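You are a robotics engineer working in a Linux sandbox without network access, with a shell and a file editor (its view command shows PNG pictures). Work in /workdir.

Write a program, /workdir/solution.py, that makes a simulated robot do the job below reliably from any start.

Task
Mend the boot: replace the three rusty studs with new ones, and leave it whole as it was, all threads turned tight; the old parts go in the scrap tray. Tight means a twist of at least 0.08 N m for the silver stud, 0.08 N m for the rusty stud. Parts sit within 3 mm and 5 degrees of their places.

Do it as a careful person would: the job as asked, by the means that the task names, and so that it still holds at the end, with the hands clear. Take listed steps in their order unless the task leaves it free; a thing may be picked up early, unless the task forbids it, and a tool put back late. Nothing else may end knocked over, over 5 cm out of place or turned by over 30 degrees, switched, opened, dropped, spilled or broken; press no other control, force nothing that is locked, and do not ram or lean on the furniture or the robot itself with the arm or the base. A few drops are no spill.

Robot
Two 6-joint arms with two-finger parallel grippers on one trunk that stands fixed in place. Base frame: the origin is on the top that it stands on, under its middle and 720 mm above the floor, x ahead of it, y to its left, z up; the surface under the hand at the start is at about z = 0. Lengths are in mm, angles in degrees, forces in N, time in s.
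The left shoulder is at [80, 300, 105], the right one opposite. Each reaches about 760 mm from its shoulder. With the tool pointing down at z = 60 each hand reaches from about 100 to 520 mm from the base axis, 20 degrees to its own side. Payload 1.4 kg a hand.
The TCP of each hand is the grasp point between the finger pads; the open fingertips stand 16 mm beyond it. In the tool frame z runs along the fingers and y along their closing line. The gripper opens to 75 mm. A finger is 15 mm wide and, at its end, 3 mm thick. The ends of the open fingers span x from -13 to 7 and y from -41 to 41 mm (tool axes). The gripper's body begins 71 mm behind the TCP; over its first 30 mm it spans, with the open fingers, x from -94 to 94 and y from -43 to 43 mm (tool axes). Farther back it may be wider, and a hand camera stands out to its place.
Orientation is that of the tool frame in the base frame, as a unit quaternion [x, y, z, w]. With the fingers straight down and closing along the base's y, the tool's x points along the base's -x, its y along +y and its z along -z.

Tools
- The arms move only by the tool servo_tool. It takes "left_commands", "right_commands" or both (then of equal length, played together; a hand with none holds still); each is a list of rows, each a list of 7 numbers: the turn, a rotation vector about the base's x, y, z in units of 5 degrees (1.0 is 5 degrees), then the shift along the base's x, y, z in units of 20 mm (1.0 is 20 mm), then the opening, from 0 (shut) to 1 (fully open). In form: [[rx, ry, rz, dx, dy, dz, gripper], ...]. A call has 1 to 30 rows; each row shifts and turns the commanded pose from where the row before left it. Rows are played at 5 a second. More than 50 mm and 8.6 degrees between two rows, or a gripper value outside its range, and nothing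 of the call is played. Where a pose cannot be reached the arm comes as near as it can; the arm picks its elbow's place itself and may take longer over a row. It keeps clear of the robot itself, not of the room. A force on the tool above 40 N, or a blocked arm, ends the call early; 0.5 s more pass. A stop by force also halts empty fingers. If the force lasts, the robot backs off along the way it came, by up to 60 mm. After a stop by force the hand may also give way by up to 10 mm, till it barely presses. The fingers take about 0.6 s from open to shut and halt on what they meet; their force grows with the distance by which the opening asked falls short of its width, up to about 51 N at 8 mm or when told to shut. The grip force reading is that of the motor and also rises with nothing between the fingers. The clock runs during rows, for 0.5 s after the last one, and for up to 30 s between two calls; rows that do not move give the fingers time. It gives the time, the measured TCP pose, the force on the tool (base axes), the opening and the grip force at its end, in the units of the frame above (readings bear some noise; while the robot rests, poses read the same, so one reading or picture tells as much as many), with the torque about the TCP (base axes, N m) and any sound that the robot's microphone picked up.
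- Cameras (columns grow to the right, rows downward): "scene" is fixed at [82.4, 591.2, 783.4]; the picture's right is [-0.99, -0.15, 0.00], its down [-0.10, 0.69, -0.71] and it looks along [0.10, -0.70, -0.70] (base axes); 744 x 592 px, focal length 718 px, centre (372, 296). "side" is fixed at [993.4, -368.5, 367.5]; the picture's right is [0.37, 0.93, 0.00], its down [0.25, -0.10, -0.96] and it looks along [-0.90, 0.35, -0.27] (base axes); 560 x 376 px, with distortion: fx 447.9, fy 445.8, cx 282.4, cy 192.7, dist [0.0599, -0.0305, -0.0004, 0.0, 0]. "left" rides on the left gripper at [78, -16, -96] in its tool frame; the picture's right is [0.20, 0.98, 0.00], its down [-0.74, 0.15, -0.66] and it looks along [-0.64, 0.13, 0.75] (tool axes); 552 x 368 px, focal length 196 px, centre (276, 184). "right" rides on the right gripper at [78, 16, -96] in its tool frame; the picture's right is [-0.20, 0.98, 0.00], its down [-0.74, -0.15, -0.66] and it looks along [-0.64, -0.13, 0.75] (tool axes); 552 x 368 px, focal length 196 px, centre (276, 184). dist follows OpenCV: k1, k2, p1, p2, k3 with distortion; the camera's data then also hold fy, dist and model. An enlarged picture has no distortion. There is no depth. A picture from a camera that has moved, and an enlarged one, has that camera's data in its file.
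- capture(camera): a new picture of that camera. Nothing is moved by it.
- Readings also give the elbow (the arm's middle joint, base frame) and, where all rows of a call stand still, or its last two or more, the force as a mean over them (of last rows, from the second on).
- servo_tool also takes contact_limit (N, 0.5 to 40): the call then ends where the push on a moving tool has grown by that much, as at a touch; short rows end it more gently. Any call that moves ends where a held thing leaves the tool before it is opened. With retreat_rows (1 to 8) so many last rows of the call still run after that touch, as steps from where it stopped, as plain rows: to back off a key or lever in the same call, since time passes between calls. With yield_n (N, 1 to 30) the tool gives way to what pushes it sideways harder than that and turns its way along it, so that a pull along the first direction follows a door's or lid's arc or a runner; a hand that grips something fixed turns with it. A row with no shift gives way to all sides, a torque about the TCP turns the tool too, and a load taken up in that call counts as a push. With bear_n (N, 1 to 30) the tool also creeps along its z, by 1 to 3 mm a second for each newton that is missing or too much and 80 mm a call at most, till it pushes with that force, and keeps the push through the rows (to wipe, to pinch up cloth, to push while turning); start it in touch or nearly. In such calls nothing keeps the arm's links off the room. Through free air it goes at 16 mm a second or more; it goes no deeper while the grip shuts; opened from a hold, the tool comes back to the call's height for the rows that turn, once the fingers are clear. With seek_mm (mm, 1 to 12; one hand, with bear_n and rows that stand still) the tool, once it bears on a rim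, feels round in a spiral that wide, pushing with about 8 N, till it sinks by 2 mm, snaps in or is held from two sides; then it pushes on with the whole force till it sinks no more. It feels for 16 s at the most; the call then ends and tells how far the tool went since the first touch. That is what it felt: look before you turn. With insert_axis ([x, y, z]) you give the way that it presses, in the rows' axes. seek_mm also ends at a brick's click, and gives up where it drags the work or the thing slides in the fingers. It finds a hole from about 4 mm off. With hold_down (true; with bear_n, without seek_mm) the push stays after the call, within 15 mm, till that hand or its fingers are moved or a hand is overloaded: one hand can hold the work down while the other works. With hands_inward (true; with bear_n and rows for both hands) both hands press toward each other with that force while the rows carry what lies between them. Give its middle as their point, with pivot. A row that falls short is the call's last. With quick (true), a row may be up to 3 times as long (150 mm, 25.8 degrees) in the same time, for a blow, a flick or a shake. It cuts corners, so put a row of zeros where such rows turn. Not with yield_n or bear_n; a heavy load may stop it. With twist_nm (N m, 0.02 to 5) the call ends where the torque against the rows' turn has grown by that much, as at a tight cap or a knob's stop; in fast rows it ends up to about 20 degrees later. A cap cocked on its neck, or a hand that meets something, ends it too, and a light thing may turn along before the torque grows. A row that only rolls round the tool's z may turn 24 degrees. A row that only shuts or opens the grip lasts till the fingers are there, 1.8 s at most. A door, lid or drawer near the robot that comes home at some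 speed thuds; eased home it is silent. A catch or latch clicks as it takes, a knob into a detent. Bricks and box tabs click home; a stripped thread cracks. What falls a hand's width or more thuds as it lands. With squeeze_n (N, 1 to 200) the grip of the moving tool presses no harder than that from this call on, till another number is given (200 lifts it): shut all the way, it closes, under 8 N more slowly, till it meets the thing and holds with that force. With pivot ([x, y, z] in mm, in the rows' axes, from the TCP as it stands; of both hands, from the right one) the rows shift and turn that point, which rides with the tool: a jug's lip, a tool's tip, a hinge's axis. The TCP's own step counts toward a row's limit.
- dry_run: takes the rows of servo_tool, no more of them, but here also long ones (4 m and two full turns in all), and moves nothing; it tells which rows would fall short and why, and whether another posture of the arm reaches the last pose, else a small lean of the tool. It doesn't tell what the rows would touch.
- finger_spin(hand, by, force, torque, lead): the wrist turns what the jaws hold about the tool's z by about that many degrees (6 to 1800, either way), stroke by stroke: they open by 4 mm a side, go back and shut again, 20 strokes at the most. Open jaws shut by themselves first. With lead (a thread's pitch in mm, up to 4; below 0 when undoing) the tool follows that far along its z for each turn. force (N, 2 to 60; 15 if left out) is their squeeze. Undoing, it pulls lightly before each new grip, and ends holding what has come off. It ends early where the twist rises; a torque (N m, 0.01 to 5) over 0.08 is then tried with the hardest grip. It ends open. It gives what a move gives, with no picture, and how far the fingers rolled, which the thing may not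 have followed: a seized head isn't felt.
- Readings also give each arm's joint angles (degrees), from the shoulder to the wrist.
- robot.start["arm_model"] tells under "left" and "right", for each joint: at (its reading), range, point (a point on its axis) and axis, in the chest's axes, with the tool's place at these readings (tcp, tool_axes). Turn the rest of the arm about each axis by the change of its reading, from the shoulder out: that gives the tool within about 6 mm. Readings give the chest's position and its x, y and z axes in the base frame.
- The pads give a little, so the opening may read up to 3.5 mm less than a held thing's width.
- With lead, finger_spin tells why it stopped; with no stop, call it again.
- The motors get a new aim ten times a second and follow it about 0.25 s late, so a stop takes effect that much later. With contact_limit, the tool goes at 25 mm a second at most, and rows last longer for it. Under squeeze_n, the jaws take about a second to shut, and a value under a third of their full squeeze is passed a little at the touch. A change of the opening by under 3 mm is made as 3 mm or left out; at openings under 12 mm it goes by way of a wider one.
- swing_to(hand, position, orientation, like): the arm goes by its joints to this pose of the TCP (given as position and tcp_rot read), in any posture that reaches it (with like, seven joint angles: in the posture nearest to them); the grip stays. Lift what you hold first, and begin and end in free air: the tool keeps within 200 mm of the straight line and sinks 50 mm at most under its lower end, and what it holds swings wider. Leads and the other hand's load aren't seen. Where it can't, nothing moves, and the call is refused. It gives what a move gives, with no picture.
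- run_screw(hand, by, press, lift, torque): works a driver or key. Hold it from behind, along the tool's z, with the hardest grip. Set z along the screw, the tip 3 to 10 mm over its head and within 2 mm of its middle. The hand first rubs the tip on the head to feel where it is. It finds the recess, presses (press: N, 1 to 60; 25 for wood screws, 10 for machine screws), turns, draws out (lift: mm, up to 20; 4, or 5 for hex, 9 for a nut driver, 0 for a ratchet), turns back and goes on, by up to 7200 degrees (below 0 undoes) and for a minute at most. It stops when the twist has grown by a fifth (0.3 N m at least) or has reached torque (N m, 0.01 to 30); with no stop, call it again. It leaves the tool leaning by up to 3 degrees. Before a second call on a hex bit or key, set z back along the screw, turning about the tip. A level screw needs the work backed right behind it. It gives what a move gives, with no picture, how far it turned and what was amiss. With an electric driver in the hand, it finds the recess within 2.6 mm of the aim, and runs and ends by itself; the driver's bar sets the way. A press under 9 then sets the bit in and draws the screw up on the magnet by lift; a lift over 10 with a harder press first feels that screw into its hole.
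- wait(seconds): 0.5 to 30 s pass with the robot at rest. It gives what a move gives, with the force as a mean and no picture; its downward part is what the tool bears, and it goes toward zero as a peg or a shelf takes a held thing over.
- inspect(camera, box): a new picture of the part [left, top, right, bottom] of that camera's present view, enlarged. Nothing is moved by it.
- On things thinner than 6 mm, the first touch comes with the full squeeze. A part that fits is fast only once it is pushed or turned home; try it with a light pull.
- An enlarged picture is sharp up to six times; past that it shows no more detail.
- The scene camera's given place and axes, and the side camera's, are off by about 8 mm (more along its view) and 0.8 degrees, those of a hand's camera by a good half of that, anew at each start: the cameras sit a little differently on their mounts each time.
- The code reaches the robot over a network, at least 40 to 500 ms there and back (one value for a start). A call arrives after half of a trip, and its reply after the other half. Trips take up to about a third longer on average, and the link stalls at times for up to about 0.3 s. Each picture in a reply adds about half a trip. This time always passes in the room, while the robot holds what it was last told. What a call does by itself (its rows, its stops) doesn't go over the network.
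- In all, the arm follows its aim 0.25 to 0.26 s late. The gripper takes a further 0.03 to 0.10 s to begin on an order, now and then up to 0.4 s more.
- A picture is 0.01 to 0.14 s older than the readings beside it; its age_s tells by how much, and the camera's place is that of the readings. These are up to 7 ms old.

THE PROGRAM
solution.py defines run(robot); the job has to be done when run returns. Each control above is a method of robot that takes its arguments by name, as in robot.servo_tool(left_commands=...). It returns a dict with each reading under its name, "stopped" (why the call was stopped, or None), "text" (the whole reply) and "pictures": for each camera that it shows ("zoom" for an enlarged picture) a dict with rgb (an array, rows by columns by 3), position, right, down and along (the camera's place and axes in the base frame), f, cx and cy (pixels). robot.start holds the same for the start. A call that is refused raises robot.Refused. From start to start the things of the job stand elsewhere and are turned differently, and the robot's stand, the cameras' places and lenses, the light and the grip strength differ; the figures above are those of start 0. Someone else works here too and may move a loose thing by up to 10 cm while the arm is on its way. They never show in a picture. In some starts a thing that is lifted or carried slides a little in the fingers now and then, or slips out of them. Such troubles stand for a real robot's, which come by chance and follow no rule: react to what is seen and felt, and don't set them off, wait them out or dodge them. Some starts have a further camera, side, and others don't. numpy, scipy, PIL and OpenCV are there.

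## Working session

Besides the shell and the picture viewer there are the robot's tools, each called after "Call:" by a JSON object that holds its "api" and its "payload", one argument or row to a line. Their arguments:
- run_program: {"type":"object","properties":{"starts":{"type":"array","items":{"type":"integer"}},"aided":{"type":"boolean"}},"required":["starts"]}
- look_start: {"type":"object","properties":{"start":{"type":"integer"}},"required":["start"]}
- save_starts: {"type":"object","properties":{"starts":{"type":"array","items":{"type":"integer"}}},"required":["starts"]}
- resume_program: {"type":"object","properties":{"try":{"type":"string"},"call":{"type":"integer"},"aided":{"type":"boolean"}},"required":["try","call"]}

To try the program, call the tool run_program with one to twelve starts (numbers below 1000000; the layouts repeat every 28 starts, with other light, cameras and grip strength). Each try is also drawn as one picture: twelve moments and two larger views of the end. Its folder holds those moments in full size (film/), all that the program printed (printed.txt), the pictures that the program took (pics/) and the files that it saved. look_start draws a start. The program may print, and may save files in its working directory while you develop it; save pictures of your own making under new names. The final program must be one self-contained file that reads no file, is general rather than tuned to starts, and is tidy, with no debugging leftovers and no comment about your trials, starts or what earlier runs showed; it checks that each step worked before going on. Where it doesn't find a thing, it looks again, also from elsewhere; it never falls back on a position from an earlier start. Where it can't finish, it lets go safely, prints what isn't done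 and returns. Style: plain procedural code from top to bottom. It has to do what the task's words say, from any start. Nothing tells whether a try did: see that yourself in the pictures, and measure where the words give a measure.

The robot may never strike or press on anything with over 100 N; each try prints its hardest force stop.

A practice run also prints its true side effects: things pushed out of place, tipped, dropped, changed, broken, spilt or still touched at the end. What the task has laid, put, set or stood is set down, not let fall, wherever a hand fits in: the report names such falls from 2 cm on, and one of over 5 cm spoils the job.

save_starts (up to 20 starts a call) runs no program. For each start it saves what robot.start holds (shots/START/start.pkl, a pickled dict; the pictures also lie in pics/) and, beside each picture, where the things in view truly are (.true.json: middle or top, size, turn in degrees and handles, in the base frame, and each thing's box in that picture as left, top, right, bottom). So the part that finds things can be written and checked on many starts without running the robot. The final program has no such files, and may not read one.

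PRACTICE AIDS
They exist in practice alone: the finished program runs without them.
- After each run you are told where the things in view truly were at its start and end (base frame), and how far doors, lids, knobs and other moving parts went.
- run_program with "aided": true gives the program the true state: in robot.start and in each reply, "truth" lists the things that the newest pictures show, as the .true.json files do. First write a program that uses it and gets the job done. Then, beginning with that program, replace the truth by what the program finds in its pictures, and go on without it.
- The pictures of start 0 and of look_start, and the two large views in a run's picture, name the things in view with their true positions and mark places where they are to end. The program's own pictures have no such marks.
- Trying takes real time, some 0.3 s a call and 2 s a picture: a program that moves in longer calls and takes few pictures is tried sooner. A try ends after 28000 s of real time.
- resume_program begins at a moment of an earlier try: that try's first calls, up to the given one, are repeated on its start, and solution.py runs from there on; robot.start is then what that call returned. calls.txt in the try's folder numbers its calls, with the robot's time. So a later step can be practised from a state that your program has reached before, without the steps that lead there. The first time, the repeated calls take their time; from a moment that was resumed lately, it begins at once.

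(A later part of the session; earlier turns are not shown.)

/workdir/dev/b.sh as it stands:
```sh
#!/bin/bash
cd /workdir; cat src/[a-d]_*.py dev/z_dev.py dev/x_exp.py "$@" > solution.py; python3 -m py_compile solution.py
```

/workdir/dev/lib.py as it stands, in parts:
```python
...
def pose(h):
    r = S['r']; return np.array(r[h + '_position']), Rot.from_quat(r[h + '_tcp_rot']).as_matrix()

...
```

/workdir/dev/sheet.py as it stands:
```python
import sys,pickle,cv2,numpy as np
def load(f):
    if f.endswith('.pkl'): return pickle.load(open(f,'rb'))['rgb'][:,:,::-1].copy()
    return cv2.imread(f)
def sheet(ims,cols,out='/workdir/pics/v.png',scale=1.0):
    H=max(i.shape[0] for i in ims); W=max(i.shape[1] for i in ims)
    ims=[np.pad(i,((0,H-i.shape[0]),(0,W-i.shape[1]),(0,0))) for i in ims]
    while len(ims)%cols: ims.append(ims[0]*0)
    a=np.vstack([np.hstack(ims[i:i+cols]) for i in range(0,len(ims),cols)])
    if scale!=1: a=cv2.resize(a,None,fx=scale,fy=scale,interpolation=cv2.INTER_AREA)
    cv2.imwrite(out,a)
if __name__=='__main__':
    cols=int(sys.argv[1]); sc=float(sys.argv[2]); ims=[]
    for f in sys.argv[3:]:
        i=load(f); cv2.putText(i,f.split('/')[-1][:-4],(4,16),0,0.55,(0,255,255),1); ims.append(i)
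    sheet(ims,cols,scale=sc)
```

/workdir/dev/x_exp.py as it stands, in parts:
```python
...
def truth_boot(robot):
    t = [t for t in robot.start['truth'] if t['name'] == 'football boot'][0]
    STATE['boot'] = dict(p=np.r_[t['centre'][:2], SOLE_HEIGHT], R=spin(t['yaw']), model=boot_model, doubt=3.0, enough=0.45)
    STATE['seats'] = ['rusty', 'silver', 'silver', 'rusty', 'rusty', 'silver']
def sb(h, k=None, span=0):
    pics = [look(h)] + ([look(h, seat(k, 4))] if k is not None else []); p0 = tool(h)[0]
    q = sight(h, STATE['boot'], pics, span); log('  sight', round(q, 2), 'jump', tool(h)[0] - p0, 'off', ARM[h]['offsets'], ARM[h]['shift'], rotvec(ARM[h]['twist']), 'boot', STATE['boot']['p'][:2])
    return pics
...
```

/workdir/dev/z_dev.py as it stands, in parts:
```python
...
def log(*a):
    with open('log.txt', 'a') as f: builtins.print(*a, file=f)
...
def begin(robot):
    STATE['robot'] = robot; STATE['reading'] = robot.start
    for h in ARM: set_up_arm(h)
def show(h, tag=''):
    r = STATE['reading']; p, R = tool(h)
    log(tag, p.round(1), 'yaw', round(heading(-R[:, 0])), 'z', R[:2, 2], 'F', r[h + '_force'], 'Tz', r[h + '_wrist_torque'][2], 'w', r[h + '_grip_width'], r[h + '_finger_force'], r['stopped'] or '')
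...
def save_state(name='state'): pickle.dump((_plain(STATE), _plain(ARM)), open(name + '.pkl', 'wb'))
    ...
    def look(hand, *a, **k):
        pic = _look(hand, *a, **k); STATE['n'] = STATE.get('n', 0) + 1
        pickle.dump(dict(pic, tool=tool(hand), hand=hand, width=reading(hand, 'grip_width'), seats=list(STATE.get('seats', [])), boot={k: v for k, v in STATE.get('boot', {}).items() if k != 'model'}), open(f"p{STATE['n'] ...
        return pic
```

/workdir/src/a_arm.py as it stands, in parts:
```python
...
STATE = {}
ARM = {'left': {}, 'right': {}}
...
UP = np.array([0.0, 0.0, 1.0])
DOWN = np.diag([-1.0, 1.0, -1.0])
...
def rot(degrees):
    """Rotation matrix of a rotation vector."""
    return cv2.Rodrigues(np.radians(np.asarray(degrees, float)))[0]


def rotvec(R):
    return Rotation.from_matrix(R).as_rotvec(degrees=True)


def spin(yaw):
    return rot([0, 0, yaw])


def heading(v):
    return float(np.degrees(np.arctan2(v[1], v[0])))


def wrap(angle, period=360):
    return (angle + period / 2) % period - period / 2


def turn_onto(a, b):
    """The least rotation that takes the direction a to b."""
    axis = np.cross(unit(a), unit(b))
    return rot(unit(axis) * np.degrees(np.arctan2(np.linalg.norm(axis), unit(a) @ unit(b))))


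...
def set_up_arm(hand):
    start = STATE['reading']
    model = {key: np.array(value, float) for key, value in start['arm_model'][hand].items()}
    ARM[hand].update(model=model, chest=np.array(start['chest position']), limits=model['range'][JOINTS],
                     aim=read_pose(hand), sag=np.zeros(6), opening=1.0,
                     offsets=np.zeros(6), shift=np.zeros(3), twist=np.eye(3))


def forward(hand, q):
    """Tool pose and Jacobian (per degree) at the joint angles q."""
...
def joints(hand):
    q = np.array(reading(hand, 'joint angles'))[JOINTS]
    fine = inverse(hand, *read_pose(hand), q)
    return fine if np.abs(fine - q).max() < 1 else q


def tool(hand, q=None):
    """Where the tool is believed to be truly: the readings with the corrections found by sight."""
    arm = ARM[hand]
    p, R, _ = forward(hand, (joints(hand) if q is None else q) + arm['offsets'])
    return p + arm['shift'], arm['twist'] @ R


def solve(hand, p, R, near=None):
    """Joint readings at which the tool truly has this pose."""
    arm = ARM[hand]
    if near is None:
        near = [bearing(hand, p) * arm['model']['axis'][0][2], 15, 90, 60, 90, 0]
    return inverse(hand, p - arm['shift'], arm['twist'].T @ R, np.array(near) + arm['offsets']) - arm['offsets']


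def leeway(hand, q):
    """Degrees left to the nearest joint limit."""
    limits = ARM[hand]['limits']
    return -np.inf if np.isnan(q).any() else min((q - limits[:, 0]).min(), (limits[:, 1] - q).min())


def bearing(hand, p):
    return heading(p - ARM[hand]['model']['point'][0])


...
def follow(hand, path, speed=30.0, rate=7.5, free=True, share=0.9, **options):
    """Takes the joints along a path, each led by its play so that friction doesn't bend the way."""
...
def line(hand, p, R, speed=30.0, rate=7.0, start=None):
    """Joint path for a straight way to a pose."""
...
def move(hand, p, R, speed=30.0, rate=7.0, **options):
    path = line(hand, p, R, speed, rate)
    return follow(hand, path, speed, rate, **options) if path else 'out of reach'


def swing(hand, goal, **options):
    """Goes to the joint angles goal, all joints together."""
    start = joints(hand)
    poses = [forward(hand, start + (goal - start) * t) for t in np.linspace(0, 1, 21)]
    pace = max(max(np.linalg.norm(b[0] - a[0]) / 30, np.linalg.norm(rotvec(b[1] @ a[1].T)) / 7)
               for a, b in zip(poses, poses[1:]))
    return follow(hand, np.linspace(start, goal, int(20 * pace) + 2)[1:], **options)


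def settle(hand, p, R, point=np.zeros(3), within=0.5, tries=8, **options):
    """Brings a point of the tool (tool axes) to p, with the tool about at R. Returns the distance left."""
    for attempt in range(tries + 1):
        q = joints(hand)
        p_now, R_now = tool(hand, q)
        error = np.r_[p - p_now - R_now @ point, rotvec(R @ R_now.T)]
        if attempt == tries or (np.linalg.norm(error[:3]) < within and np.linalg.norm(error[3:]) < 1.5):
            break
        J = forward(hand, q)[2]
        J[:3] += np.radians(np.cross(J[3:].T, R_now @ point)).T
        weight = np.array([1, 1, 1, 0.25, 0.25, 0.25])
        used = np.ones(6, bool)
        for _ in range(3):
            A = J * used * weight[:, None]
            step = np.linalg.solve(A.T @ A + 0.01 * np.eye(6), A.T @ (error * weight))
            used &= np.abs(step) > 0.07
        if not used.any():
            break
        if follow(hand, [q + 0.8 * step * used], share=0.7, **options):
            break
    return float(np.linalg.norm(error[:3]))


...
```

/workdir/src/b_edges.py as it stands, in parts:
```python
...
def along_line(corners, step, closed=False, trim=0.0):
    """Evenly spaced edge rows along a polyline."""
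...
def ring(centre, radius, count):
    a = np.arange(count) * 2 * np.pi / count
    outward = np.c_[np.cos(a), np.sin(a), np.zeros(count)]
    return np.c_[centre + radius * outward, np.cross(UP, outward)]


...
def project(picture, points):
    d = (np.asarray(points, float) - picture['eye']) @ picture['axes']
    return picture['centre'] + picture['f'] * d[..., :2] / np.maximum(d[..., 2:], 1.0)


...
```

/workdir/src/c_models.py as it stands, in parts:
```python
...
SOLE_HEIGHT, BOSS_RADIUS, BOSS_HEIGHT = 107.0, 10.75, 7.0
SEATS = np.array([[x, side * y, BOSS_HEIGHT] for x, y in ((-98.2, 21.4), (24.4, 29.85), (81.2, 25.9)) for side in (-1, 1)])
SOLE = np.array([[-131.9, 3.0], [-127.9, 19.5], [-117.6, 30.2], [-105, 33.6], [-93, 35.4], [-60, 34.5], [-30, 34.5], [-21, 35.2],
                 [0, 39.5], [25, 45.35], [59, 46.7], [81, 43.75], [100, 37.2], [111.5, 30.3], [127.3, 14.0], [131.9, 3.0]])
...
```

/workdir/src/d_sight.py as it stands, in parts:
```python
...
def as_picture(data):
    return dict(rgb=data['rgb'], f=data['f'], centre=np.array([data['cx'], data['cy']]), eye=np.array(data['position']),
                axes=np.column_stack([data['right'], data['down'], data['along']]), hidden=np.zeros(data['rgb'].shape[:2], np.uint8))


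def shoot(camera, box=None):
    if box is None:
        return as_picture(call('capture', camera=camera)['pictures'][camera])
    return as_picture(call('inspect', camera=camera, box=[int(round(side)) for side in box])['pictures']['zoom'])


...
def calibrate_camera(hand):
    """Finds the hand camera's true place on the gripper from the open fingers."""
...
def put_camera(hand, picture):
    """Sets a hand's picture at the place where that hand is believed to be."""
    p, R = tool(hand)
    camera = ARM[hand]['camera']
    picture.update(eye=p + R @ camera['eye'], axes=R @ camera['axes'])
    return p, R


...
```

View /workdir/pics/v.png

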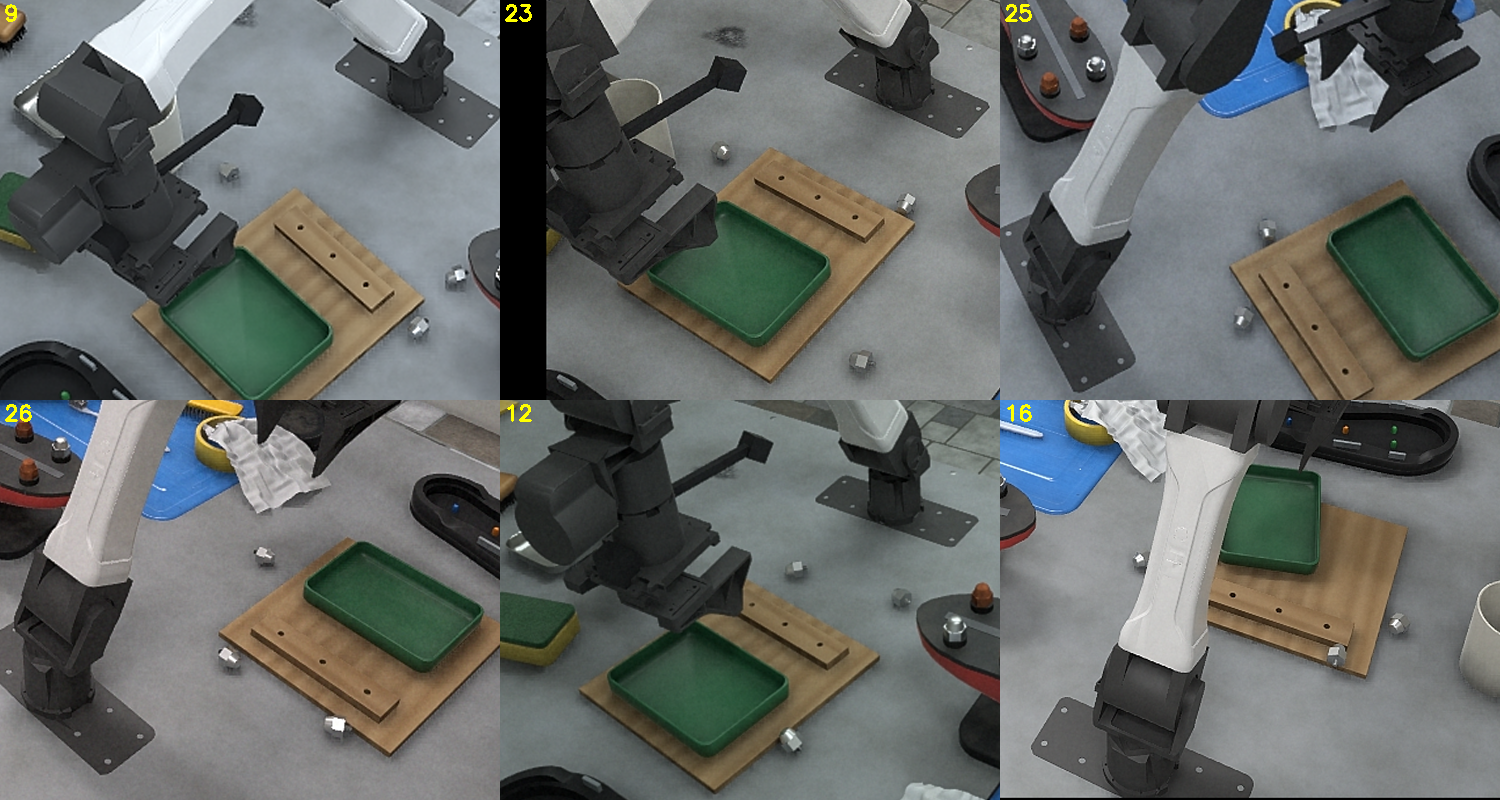

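```bash
cd /workdir/dev; cat > g.py <<'EOF'
import sys,glob,json,pickle,time; sys.path.insert(0,'/workdir/dev')
from sheet import sheet
for f in sorted(glob.glob('/workdir/src/[a-y]_*.py')): exec(open(f).read())
np.set_printoptions(precision=2, suppress=True, linewidth=200)
def L(f): return pickle.load(open(f,'rb'))
def truth(s):
    T={}
    for f in glob.glob(f'/workdir/shots/{s}/pics/*.true.json'):
        d=json.load(open(f)); d=d if isinstance(d,list) else d.get('things',d)
        for t in d:
            if 'centre' in t: T[(t['name'],tuple(t['centre']))]=t
    return list(T.values())
def setup(s):
    STATE['reading']=L(f'/workdir/shots/{s}/start.pkl')
    for h in ARM: set_up_arm(h)
    T=truth(s); t=[t for t in T if t['name']=='football boot'][0]
    STATE['boot']=dict(p=np.r_[t['centre'][:2],SOLE_HEIGHT],R=spin(t['yaw']),model=boot_model,doubt=3.0,enough=0.45)
    STATE['seats']=['rusty','silver','silver','rusty','rusty','silver']
    return T
def draw(pic, E, im=None, col=(0, 255, 0), k=1):
    if im is None:
        im = (255 * (pic['rgb'][:, :, ::-1] / 255.) ** 0.75).astype(np.uint8)
        if k != 1: im = cv2.resize(im, None, fx=k, fy=k, interpolation=cv2.INTER_CUBIC)
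    for u in project(pic, E[:, :3]) * k: cv2.circle(im, (int(u[0]), int(u[1])), 1 if k > 1 else 0, col, -1)
    return im
EOF
cat > t10.py <<'EOF'
from g import *
def seat(k, z=0.0): return STATE['boot']['p'] + STATE['boot']['R'] @ SEATS[k] + UP * z
def hand_points(width):
    w=width/2; L=[]
    for s in (-1,1):
        for y0,y1,y2,y3 in ((w,w,w,w),(w+3,w+8,w+20,max(w+25,43))):
            L.append([[-6,s*y0,16],[-31,s*y1,-11],[-56,s*y2,-40],[-94,s*y3,-68]]); L.append([[6,s*y0,16],[6,s*y1,-11],[6,s*y2,-40],[8,s*y3,-68]])
    L+=[[[-94,-43,-68],[-94,43,-68],[-94,43,-100],[-94,-43,-100],[-94,-43,-68]],[[65,0,-95],[100,0,-95],[100,32,-95],[65,32,-95]],[[100,0,-95],[100,0,-125],[100,32,-125],[100,32,-95]]]
    P=[along_line(l,5)[:,:3] for l in L]+[ring(np.array([-44,0,z]),36,12)[:,:3] for z in (-130,-170,-210)]
    return np.vstack(P)
def room(p,R,P,skip=None):
    W=P@R.T+p; B=(W-STATE['boot']['p'])@STATE['boot']['R']
    side=np.maximum(np.abs(B[:,1])-np.interp(B[:,0],*SOLE.T),np.abs(B[:,0])-132)
    d=[np.maximum(side,B[:,2])[P[:,2]<0].min(),(np.hypot(W[:,0],W[:,1])-45).min()]
    for k,(s,st) in enumerate(zip(SEATS,STATE['seats'])):
        if k!=skip: d.append(np.maximum(np.hypot(*(B-s)[:,:2].T)-10.5,B[:,2]-s[2]-(0 if st=='empty' else 19)).min())
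    return min(d)
P=hand_points(30)
al=float(sys.argv[1])
def guess(h,p,R):
    best=None
    for q6,q7 in ((90,0),(60,70),(120,-70),(60,-70),(120,70)):
        q=solve(h,p,R,[bearing(h,p)*ARM[h]['model']['axis'][0][2],15,90,50,q6,q7])
        if best is None or leeway(h,q)>leeway(h,best): best=q
        if leeway(h,best)>0: break
    return best
a=np.radians(al); u_t=np.array([np.cos(a),0,-np.sin(a)]); c_t=np.array([1,0,12.])
for s in range(0,28):
    setup(s); STATE['seats']=['empty','silver','silver','silver','silver','silver']; h='right'; out=[]
    for k in (0,3,4):
        best=(-99,)
        for yaw in range(0,360,15):
            R=spin(yaw)@turn_onto(DOWN@u_t,UP)@DOWN; p=seat(k,10.5)-R@c_t; r=room(p,R,P,k)
            if r<best[0]: continue
            m=min(leeway(h,guess(h,p,R)),leeway(h,guess(h,p+25*UP,R)))
            if min(m,r)>best[0]: best=(min(m,r),round(m),round(r),round(wrap(heading(-R[:,2])-bearing(h,p))))
        out.append(best[1:])
    best=(-99,)
    for x in (-50,-35,-20):
        c=STATE['boot']['p']+STATE['boot']['R']@[x,0,8.5]
        for d in range(-130,131,10):
            if abs(d)<65: continue
            R=spin(bearing(h,c)+d+180)@rot([0,-al,0])@DOWN; p=c-R@c_t; r=room(p,R,P)
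            if r<best[0]: continue
            m=leeway(h,guess(h,p,R)); lay=[leeway(h,guess(h,c+12*UP,spin(bearing(h,c)+d+f)@DOWN)) for f in (0,180)]
            sc=min(m,r,min(lay)+8)
            if sc>best[0]: best=(sc,x,d,round(m),round(r),np.round(lay))
    print(s,out,best[1:])
EOF
time python3 t10.py 55
```

```text
0 [(6, 2, -127), (4, 15, -96), (18, 15, -131)] (-50, -120, 35, 12, array([4., 5.]))
1 [(-4, -2, -134), (11, 15, -108), (12, 15, 131)] (-50, -110, 19, 12, array([11.,  9.]))
2 [(10, 15, 120), (12, 15, -107), (14, 8, -128)] (-35, 110, 20, 11, array([ 5., -1.]))
3 [(14, 15, 118), (12, 6, -107), (16, 15, -126)] (-20, 110, 20, 8, array([6., 1.]))
4 [(13, 2, -110), (6, 4, 101), (18, 15, -119)] (-20, -100, 3, 8, array([8., 7.]))
5 [(9, 15, 110), (5, 9, -99), (16, 13, -116)] (-35, -110, 20, 9, array([6., 2.]))
6 [(7, 15, 123), (8, 13, -103), (19, 10, -123)] (-20, -120, 35, 6, array([ 4., -2.]))
7 [(15, 2, -112), (3, 5, 98), (21, 15, -122)] (-20, -110, 20, 3, array([8., 5.]))
8 [(15, 2, -121), (12, 8, 122), (17, 15, -123)] (-20, 110, 20, 12, array([8., 5.]))
9 [(11, 15, 120), (7, 1, -103), (19, 15, -119)] (-20, 110, 20, 12, array([6., 2.]))
10 [(9, 3, -123), (7, -1, 102), (18, 15, -119)] (-20, -110, 20, 6, array([9., 6.]))
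11 [(8, 15, 115), (16, 7, -112), (19, 6, -117)] (-20, -110, 19, 3, array([ 2., -6.]))
12 [(14, 15, 117), (-2, 3, 132), (19, 15, 117)] (-20, -110, 20, 8, array([ 4., -2.]))
13 [(9, 2, -125), (1, 12, -92), (16, 15, 128)] (-50, -110, 20, 12, array([10.,  7.]))
14 [(14, 13, 119), (14, 15, -110), (11, 15, 133)] (-50, -110, 20, 12, array([6., 1.]))
15 [(15, 10, 114), (0, 10, -94), (19, 15, -125)] (-35, -110, 20, 9, array([7., 3.]))
16 [(10, 3, -122), (11, 1, -106), (19, 15, 129)] (-50, -110, 20, 12, array([8., 4.]))
17 [(6, 2, -129), (3, 15, -96), (11, 15, -147)] (-50, -120, 33, 12, array([5., 9.]))
18 [(12, 15, 112), (19, 13, -116), (18, 2, 128)] (-50, -110, 20, 11, array([6., 1.]))
19 [(-2, 15, 97), (16, 14, -115), (16, 15, 127)] (-50, -110, 20, 11, array([9., 6.]))
20 [(9, 15, 122), (10, 14, -105), (18, 10, -125)] (-35, 110, 20, 12, array([5., 0.]))
21 [(10, 15, 110), (5, 12, -99), (16, 11, -117)] (-35, -120, 35, 9, array([4., 2.]))
22 [(9, 15, 122), (8, 10, -102), (19, 12, -121)] (-35, 110, 20, 12, array([6., 2.]))
23 [(14, 2, -111), (0, 2, -93), (17, 15, -121)] (-20, -110, 20, 6, array([10.,  7.]))
24 [(-4, -3, -91), (9, 13, -106), (12, 15, 138)] (-50, -120, 34, 12, array([5., 9.]))
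25 [(-1, 3, -134), (6, 13, -102), (7, 15, 143)] (-50, -120, 32, 12, array([ 5., 10.]))
26 [(17, 3, -121), (6, 1, -100), (12, 15, -147)] (-50, -110, 17, 12, array([12., 10.]))
27 [(2, 3, -129), (6, 14, -100), (16, 15, 133)] (-50, -120, 35, 12, array([4., 4.]))
real	0m50.224s
user	0m50.213s
sys	0m0.117s
```

```bash
cd /workdir/dev; python3 - <<'EOF'
s=open('t10.py').read()
a=s.index("a=np.radians(al)")
s=s[:a]+'''a=np.radians(al); u_t=np.array([-np.cos(a),0,-np.sin(a)]); c_t=np.array([-1,0,11.])
P0=P
def room2(p,R):
    W=P@R.T+p; B=(W-STATE['boot']['p'])@STATE['boot']['R']
    side=np.maximum(np.abs(B[:,1])-np.interp(B[:,0],*SOLE.T),np.abs(B[:,0])-132)
    d=[np.maximum(side,B[:,2])[P[:,2]<-45].min(),(np.hypot(W[:,0],W[:,1])-45).min()]
    for k,(s,st) in enumerate(zip(SEATS,STATE['seats'])):
        d.append(np.maximum(np.hypot(*(B-s)[:,:2].T)-10.5,B[:,2]-s[2]-(0 if st=='empty' else 19)).min())
    return min(d)
for s in range(0,28):
    setup(s); STATE['seats']=['silver','silver','silver','silver','empty','silver']; h='right'; out=[]
    for k in (0,3,4):
        best=(-99,)
        for yaw in range(0,360,15):
            R=spin(yaw)@turn_onto(DOWN@u_t,UP)@DOWN; p=seat(k,10.5)-R@c_t; r=room(p,R,P,k)
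            if r<best[0]: continue
            m=min(leeway(h,guess(h,p,R)),leeway(h,guess(h,p+25*UP,R)))
            if min(m,r)>best[0]: best=(min(m,r),round(m),round(r),round(wrap(heading(-R[:,2])-bearing(h,p))))
        out.append(best[1:])
    best=(-99,)
    for x,y in ((-50,0),(-35,0),(-20,0),(-35,12),(-35,-12),(-20,-12),(-50,12),(55,0),(108,0)):
        c=STATE['boot']['p']+STATE['boot']['R']@[x,y,8.5]
        for d in range(-130,131,10):
            if abs(d)<65: continue
            R=spin(bearing(h,c)+d)@rot([0,al,0])@DOWN; p=c-R@c_t; r=room2(p,R)
            if r<best[0]: continue
            m=leeway(h,guess(h,p,R)); lay=[leeway(h,guess(h,c+12*UP,spin(bearing(h,c)+d+f)@DOWN)) for f in (0,180)]
            sc=min(m,r,min(lay)+8)
            if sc>best[0]: best=(sc,x,y,d,round(m),round(r),np.round(lay))
    print(s,out,best[1:])
'''
open('t11.py','w').write(s)
EOF
time python3 t11.py 50
```

```text
0 [(47, 12, -157), (45, 19, -157), (26, 22, 136)] (-50, 12, -100, 9, 14, array([8., 6.]))
1 [(52, 12, 180), (44, 19, -170), (36, 21, 177)] (-50, 0, -110, 22, 17, array([11.,  9.]))
2 [(16, 21, 120), (50, 19, -168), (35, 22, 139)] (-20, -12, 100, 8, 8, array([6., 4.]))
3 [(29, 20, 133), (46, 19, -153), (37, 22, 142)] (-20, -12, 100, 8, 13, array([5., 3.]))
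4 [(51, 13, 174), (42, 19, 146), (39, 22, 149)] (108, 0, -120, 30, 10, array([ 6., 11.]))
5 [(23, 13, 125), (41, 19, -144), (40, 22, 152)] (108, 0, -120, 28, 7, array([ 6., 12.]))
6 [(17, 21, 123), (22, 19, 119), (39, 22, 145)] (-20, 0, 110, 23, 10, array([ 5., -0.]))
7 [(40, 12, -143), (27, 18, -125), (38, 22, 145)] (108, 0, -120, 31, 11, array([ 6., 11.]))
8 [(51, 19, 178), (50, 20, 168), (49, 22, 176)] (108, 0, -100, 10, 9, array([9., 8.]))
9 [(32, 21, 135), (22, 19, 120), (40, 22, 149)] (108, 0, -120, 31, 8, array([ 6., 11.]))
10 [(15, 16, 115), (33, 19, 132), (30, 22, 133)] (108, 0, -120, 30, 11, array([ 6., 11.]))
11 [(22, 19, 130), (48, 19, -158), (43, 22, 152)] (108, 0, -120, 30, 7, array([ 5., 10.]))
12 [(29, 22, 132), (33, 20, 132), (32, 22, 132)] (108, 0, -120, 28, 9, array([5., 9.]))
13 [(47, 13, -155), (35, 18, -138), (30, 22, 143)] (108, 0, -120, 20, 8, array([ 8., 12.]))
14 [(17, 19, 119), (49, 19, -171), (44, 20, 180)] (-50, 0, -110, 23, 13, array([6., 1.]))
15 [(46, 12, -155), (38, 19, -139), (35, 22, 142)] (-35, 0, 100, 8, 8, array([6., 4.]))
16 [(16, 15, 116), (44, 19, -152), (24, 22, 129)] (108, 0, -120, 24, 8, array([ 7., 12.]))
17 [(48, 12, -159), (40, 19, -157), (26, 22, 151)] (-50, 12, -100, 10, 14, array([11., 10.]))
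18 [(26, 17, 127), (50, 18, -177), (44, 19, 174)] (-50, 0, -110, 23, 11, array([6., 1.]))
19 [(51, 12, -172), (47, 19, -176), (39, 21, -171)] (-50, 12, -110, 23, 18, array([9., 6.]))
20 [(18, 21, 122), (21, 19, 118), (36, 22, 143)] (-20, -12, 100, 8, 9, array([6., 4.]))
21 [(47, 13, -159), (41, 18, -144), (38, 22, 150)] (108, 0, -110, 17, 7, array([12., 12.]))
22 [(20, 22, 122), (23, 20, 120), (37, 22, 147)] (-35, 12, 110, 23, 10, array([6., 1.]))
23 [(39, 12, -141), (41, 19, 145), (36, 22, 147)] (108, 0, -120, 27, 11, array([ 7., 12.]))
24 [(50, 12, -166), (43, 18, -167), (31, 21, -160)] (-50, 0, -100, 10, 16, array([11., 10.]))
25 [(49, 13, -165), (40, 18, -163), (25, 21, -155)] (-50, 12, -100, 10, 18, array([11., 11.]))
26 [(48, 13, 163), (31, 19, 137), (26, 22, 151)] (108, 0, -120, 12, 9, array([ 8., 11.]))
27 [(48, 12, -160), (46, 19, -160), (25, 22, 133)] (-50, 12, -100, 9, 15, array([7., 5.]))
real	0m25.517s
user	0m25.497s
sys	0m0.108s
```

```bash
cd /workdir; python3 - <<'EOF'
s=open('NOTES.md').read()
s=s.replace("regrasp ~55deg camera-down -> place in hole 35deg camera-up","regrasp 50deg camera-UP (sideways lean, hex centre at tool (-1,0,11)) -> place in hole 40deg camera-DOWN (right arm reaches all 3 seats with >15deg margin, dev/t11.py)")
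s+="- existing silver studs are all at home (tight) in all layouts. cup (d76 h95) wall can be 44mm from a stud (layouts 9,23,3,6). dev/g.py = offline header for src/ (setup(s), truth(s), draw)\n"
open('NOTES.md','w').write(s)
EOF
cat > src/e_ways.py <<'EOF'

# ---------------------------------------------------------------- choosing poses and ways

CLEAR_HEIGHT = 155.0        # above the boot's studs and whatever stands round the work
POLE_RADIUS = 45.0          # room left round the robot's mast


def hand_points(width):
    """Points on the outside of a gripper, its camera and its wrist, in tool axes."""
    half, lines = width / 2, []
    for side in (-1, 1):
        for y in side * np.array([[half] * 4, [half + 3, half + 8, half + 20, max(half + 25, 43)]]):
            lines += [np.c_[[-6, -31, -56, -94], y, [16, -11, -40, -68]], np.c_[[6, 6, 6, 8], y, [16, -11, -40, -68]]]
    lines += [[[-94, -43, z], [-94, 43, z]] for z in (-68, -100)] + [[[x, -32, z], [x, 32, z]] for x, z in ((65, -95), (100, -95), (100, -125))]
    return np.vstack([along_line(line, 5, trim=-2.5)[:, :3] for line in lines] + [ring([-44, 0, z], 36, 12)[:, :3] for z in (-130, -170, -210)])


def posture(hand, p, R):
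    """Joint angles for a pose, as far from the limits as there are any."""
    turn = bearing(hand, p) * ARM[hand]['model']['axis'][0][2]
    roll = wrap(heading(R[:, 1]) - 90 - bearing(hand, p)) * ARM[hand]['model']['axis'][6][2]
    q = solve(hand, p, R, [turn, 15, 90, 50, 90, roll])
    q[5] = wrap(q[5])
    return q


def leaning(hand, p, R, least=3.0):
    """Joint angles for a pose, with the tool leaning outward by as little as the wrist needs."""
    axis = spin(bearing(hand, p)) @ [0, -1, 0]
    for lean in range(0, 70, 3):
        q = posture(hand, p, rot(axis * lean) @ R)
        if q[3] < ARM[hand]['limits'][3, 1] - least:
            break
    return q


def lowest(hand, q):
    p, R = tool(hand, q)
    return p[2] + (np.array([[6, 0, 25], [-6, 0, 25], [-94, 43, -68], [-94, -43, -68], [100, 32, -95], [100, -32, -95]]) @ R[2]).min()


def travel(hand, p, R, **options):
    """Goes up, over everything and down again to a pose."""
    p0, R0 = tool(hand)
    start, goal = joints(hand), leaning(hand, p, R)
    rise = leaning(hand, p0 + UP * max(0, CLEAR_HEIGHT - lowest(hand, start)), R0)
    above = leaning(hand, p + UP * max(0, CLEAR_HEIGHT - lowest(hand, goal)), R)
    if np.isnan([goal, rise, above]).any():
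        return 'out of reach'
    over = between(hand, rise, above)
    for q in over:
        q[2] += max(0, CLEAR_HEIGHT - lowest(hand, q)) / min(-2.0, forward(hand, q)[2][2, 2])
    return follow(hand, line(hand, *tool(hand, rise), rate=12) + over + line(hand, *tool(hand, goal), rate=12, start=above), rate=12, **options)

EOF
python3 - <<'EOF'
s=open('/workdir/src/a_arm.py').read()
a=s.index('def swing'); b=s.index('def settle')
s=s[:a]+'''def between(hand, start, goal):
    """Joint path on which all joints move together."""
    poses = [forward(hand, start + (goal - start) * t) for t in np.linspace(0, 1, 21)]
    pace = max(max(np.linalg.norm(b[0] - a[0]) / 30, np.linalg.norm(rotvec(b[1] @ a[1].T)) / 12)
               for a, b in zip(poses, poses[1:]))
    return list(np.linspace(start, goal, int(20 * pace) + 2)[1:])


'''+s[b:]
open('/workdir/src/a_arm.py','w').write(s)
s=open('/workdir/dev/z_dev.py').read()
s=s.replace("hand=hand, width","hand=hand, q=joints(hand), tag=STATE.get('tag'), width")
open('/workdir/dev/z_dev.py','w').write(s)
EOF
sed -i 's/\[a-d\]_/[a-y]_/' dev/b.sh
cat > dev/e15.py <<'EOF'

def run(robot):
    begin(robot); truth_boot(robot); h = 'right'; t0 = time.time()
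    log('cal', calibrate_camera('right'), calibrate_camera('left')); base = np.array([60, -300, 0.])
    T = {}
    for az in (-35, 5, 45):
        STATE['tag'] = f'survey{az}'
        log(travel(h, base + spin(az) @ [210, 0, 180], spin(az) @ DOWN)); show(h, f'az {az}')
        pic = look(h)
        for x in (0, 276):
            z = shoot(h, [x, 0, x + 276, 184]); put_camera(h, z); pickle.dump(dict(z, q=joints(h), tool=tool(h)), open(f'z{az}_{x}.pkl', 'wb'))
        if az == -35:
            r = robot.capture(camera='scene'); pickle.dump(as_picture(r['pictures']['scene']), open('scene.pkl', 'wb'))
            for t in r['truth'] + robot.start['truth']:
                if t['name'] == 'silver stud' and t['centre'][2] < 50: T[tuple(t['centre'])] = t
    STATE['tag'] = 'boot'
    c = STATE['boot']['p'] + UP * 75; az = bearing(h, c); c = c - spin(az) @ [40, 0, 0]
    for roll in (0, -70):
        log(travel(h, c, spin(az + roll) @ DOWN)); show(h, 'boot'); sb(h, span=30 if roll == 0 else 8)
    for i, t in enumerate(T.values()):
        c = np.array(t['centre'], float); az = bearing(h, c); STATE['tag'] = t
        for roll, z in ((0, 85), (wrap(t['yaw'] + 90 - az, 180), 70)):
            log(travel(h, np.r_[c[:2], z + 8], spin(az + roll) @ DOWN) if z == 85 else move(h, np.r_[c[:2], z + 8], spin(az + roll) @ DOWN, rate=12)); show(h, 'stud')
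            look(h); look(h, c, 4.5)
    save_state(); log(time.time() - t0)
EOF
dev/b.sh dev/e15.py
```

```text
(no output)
```

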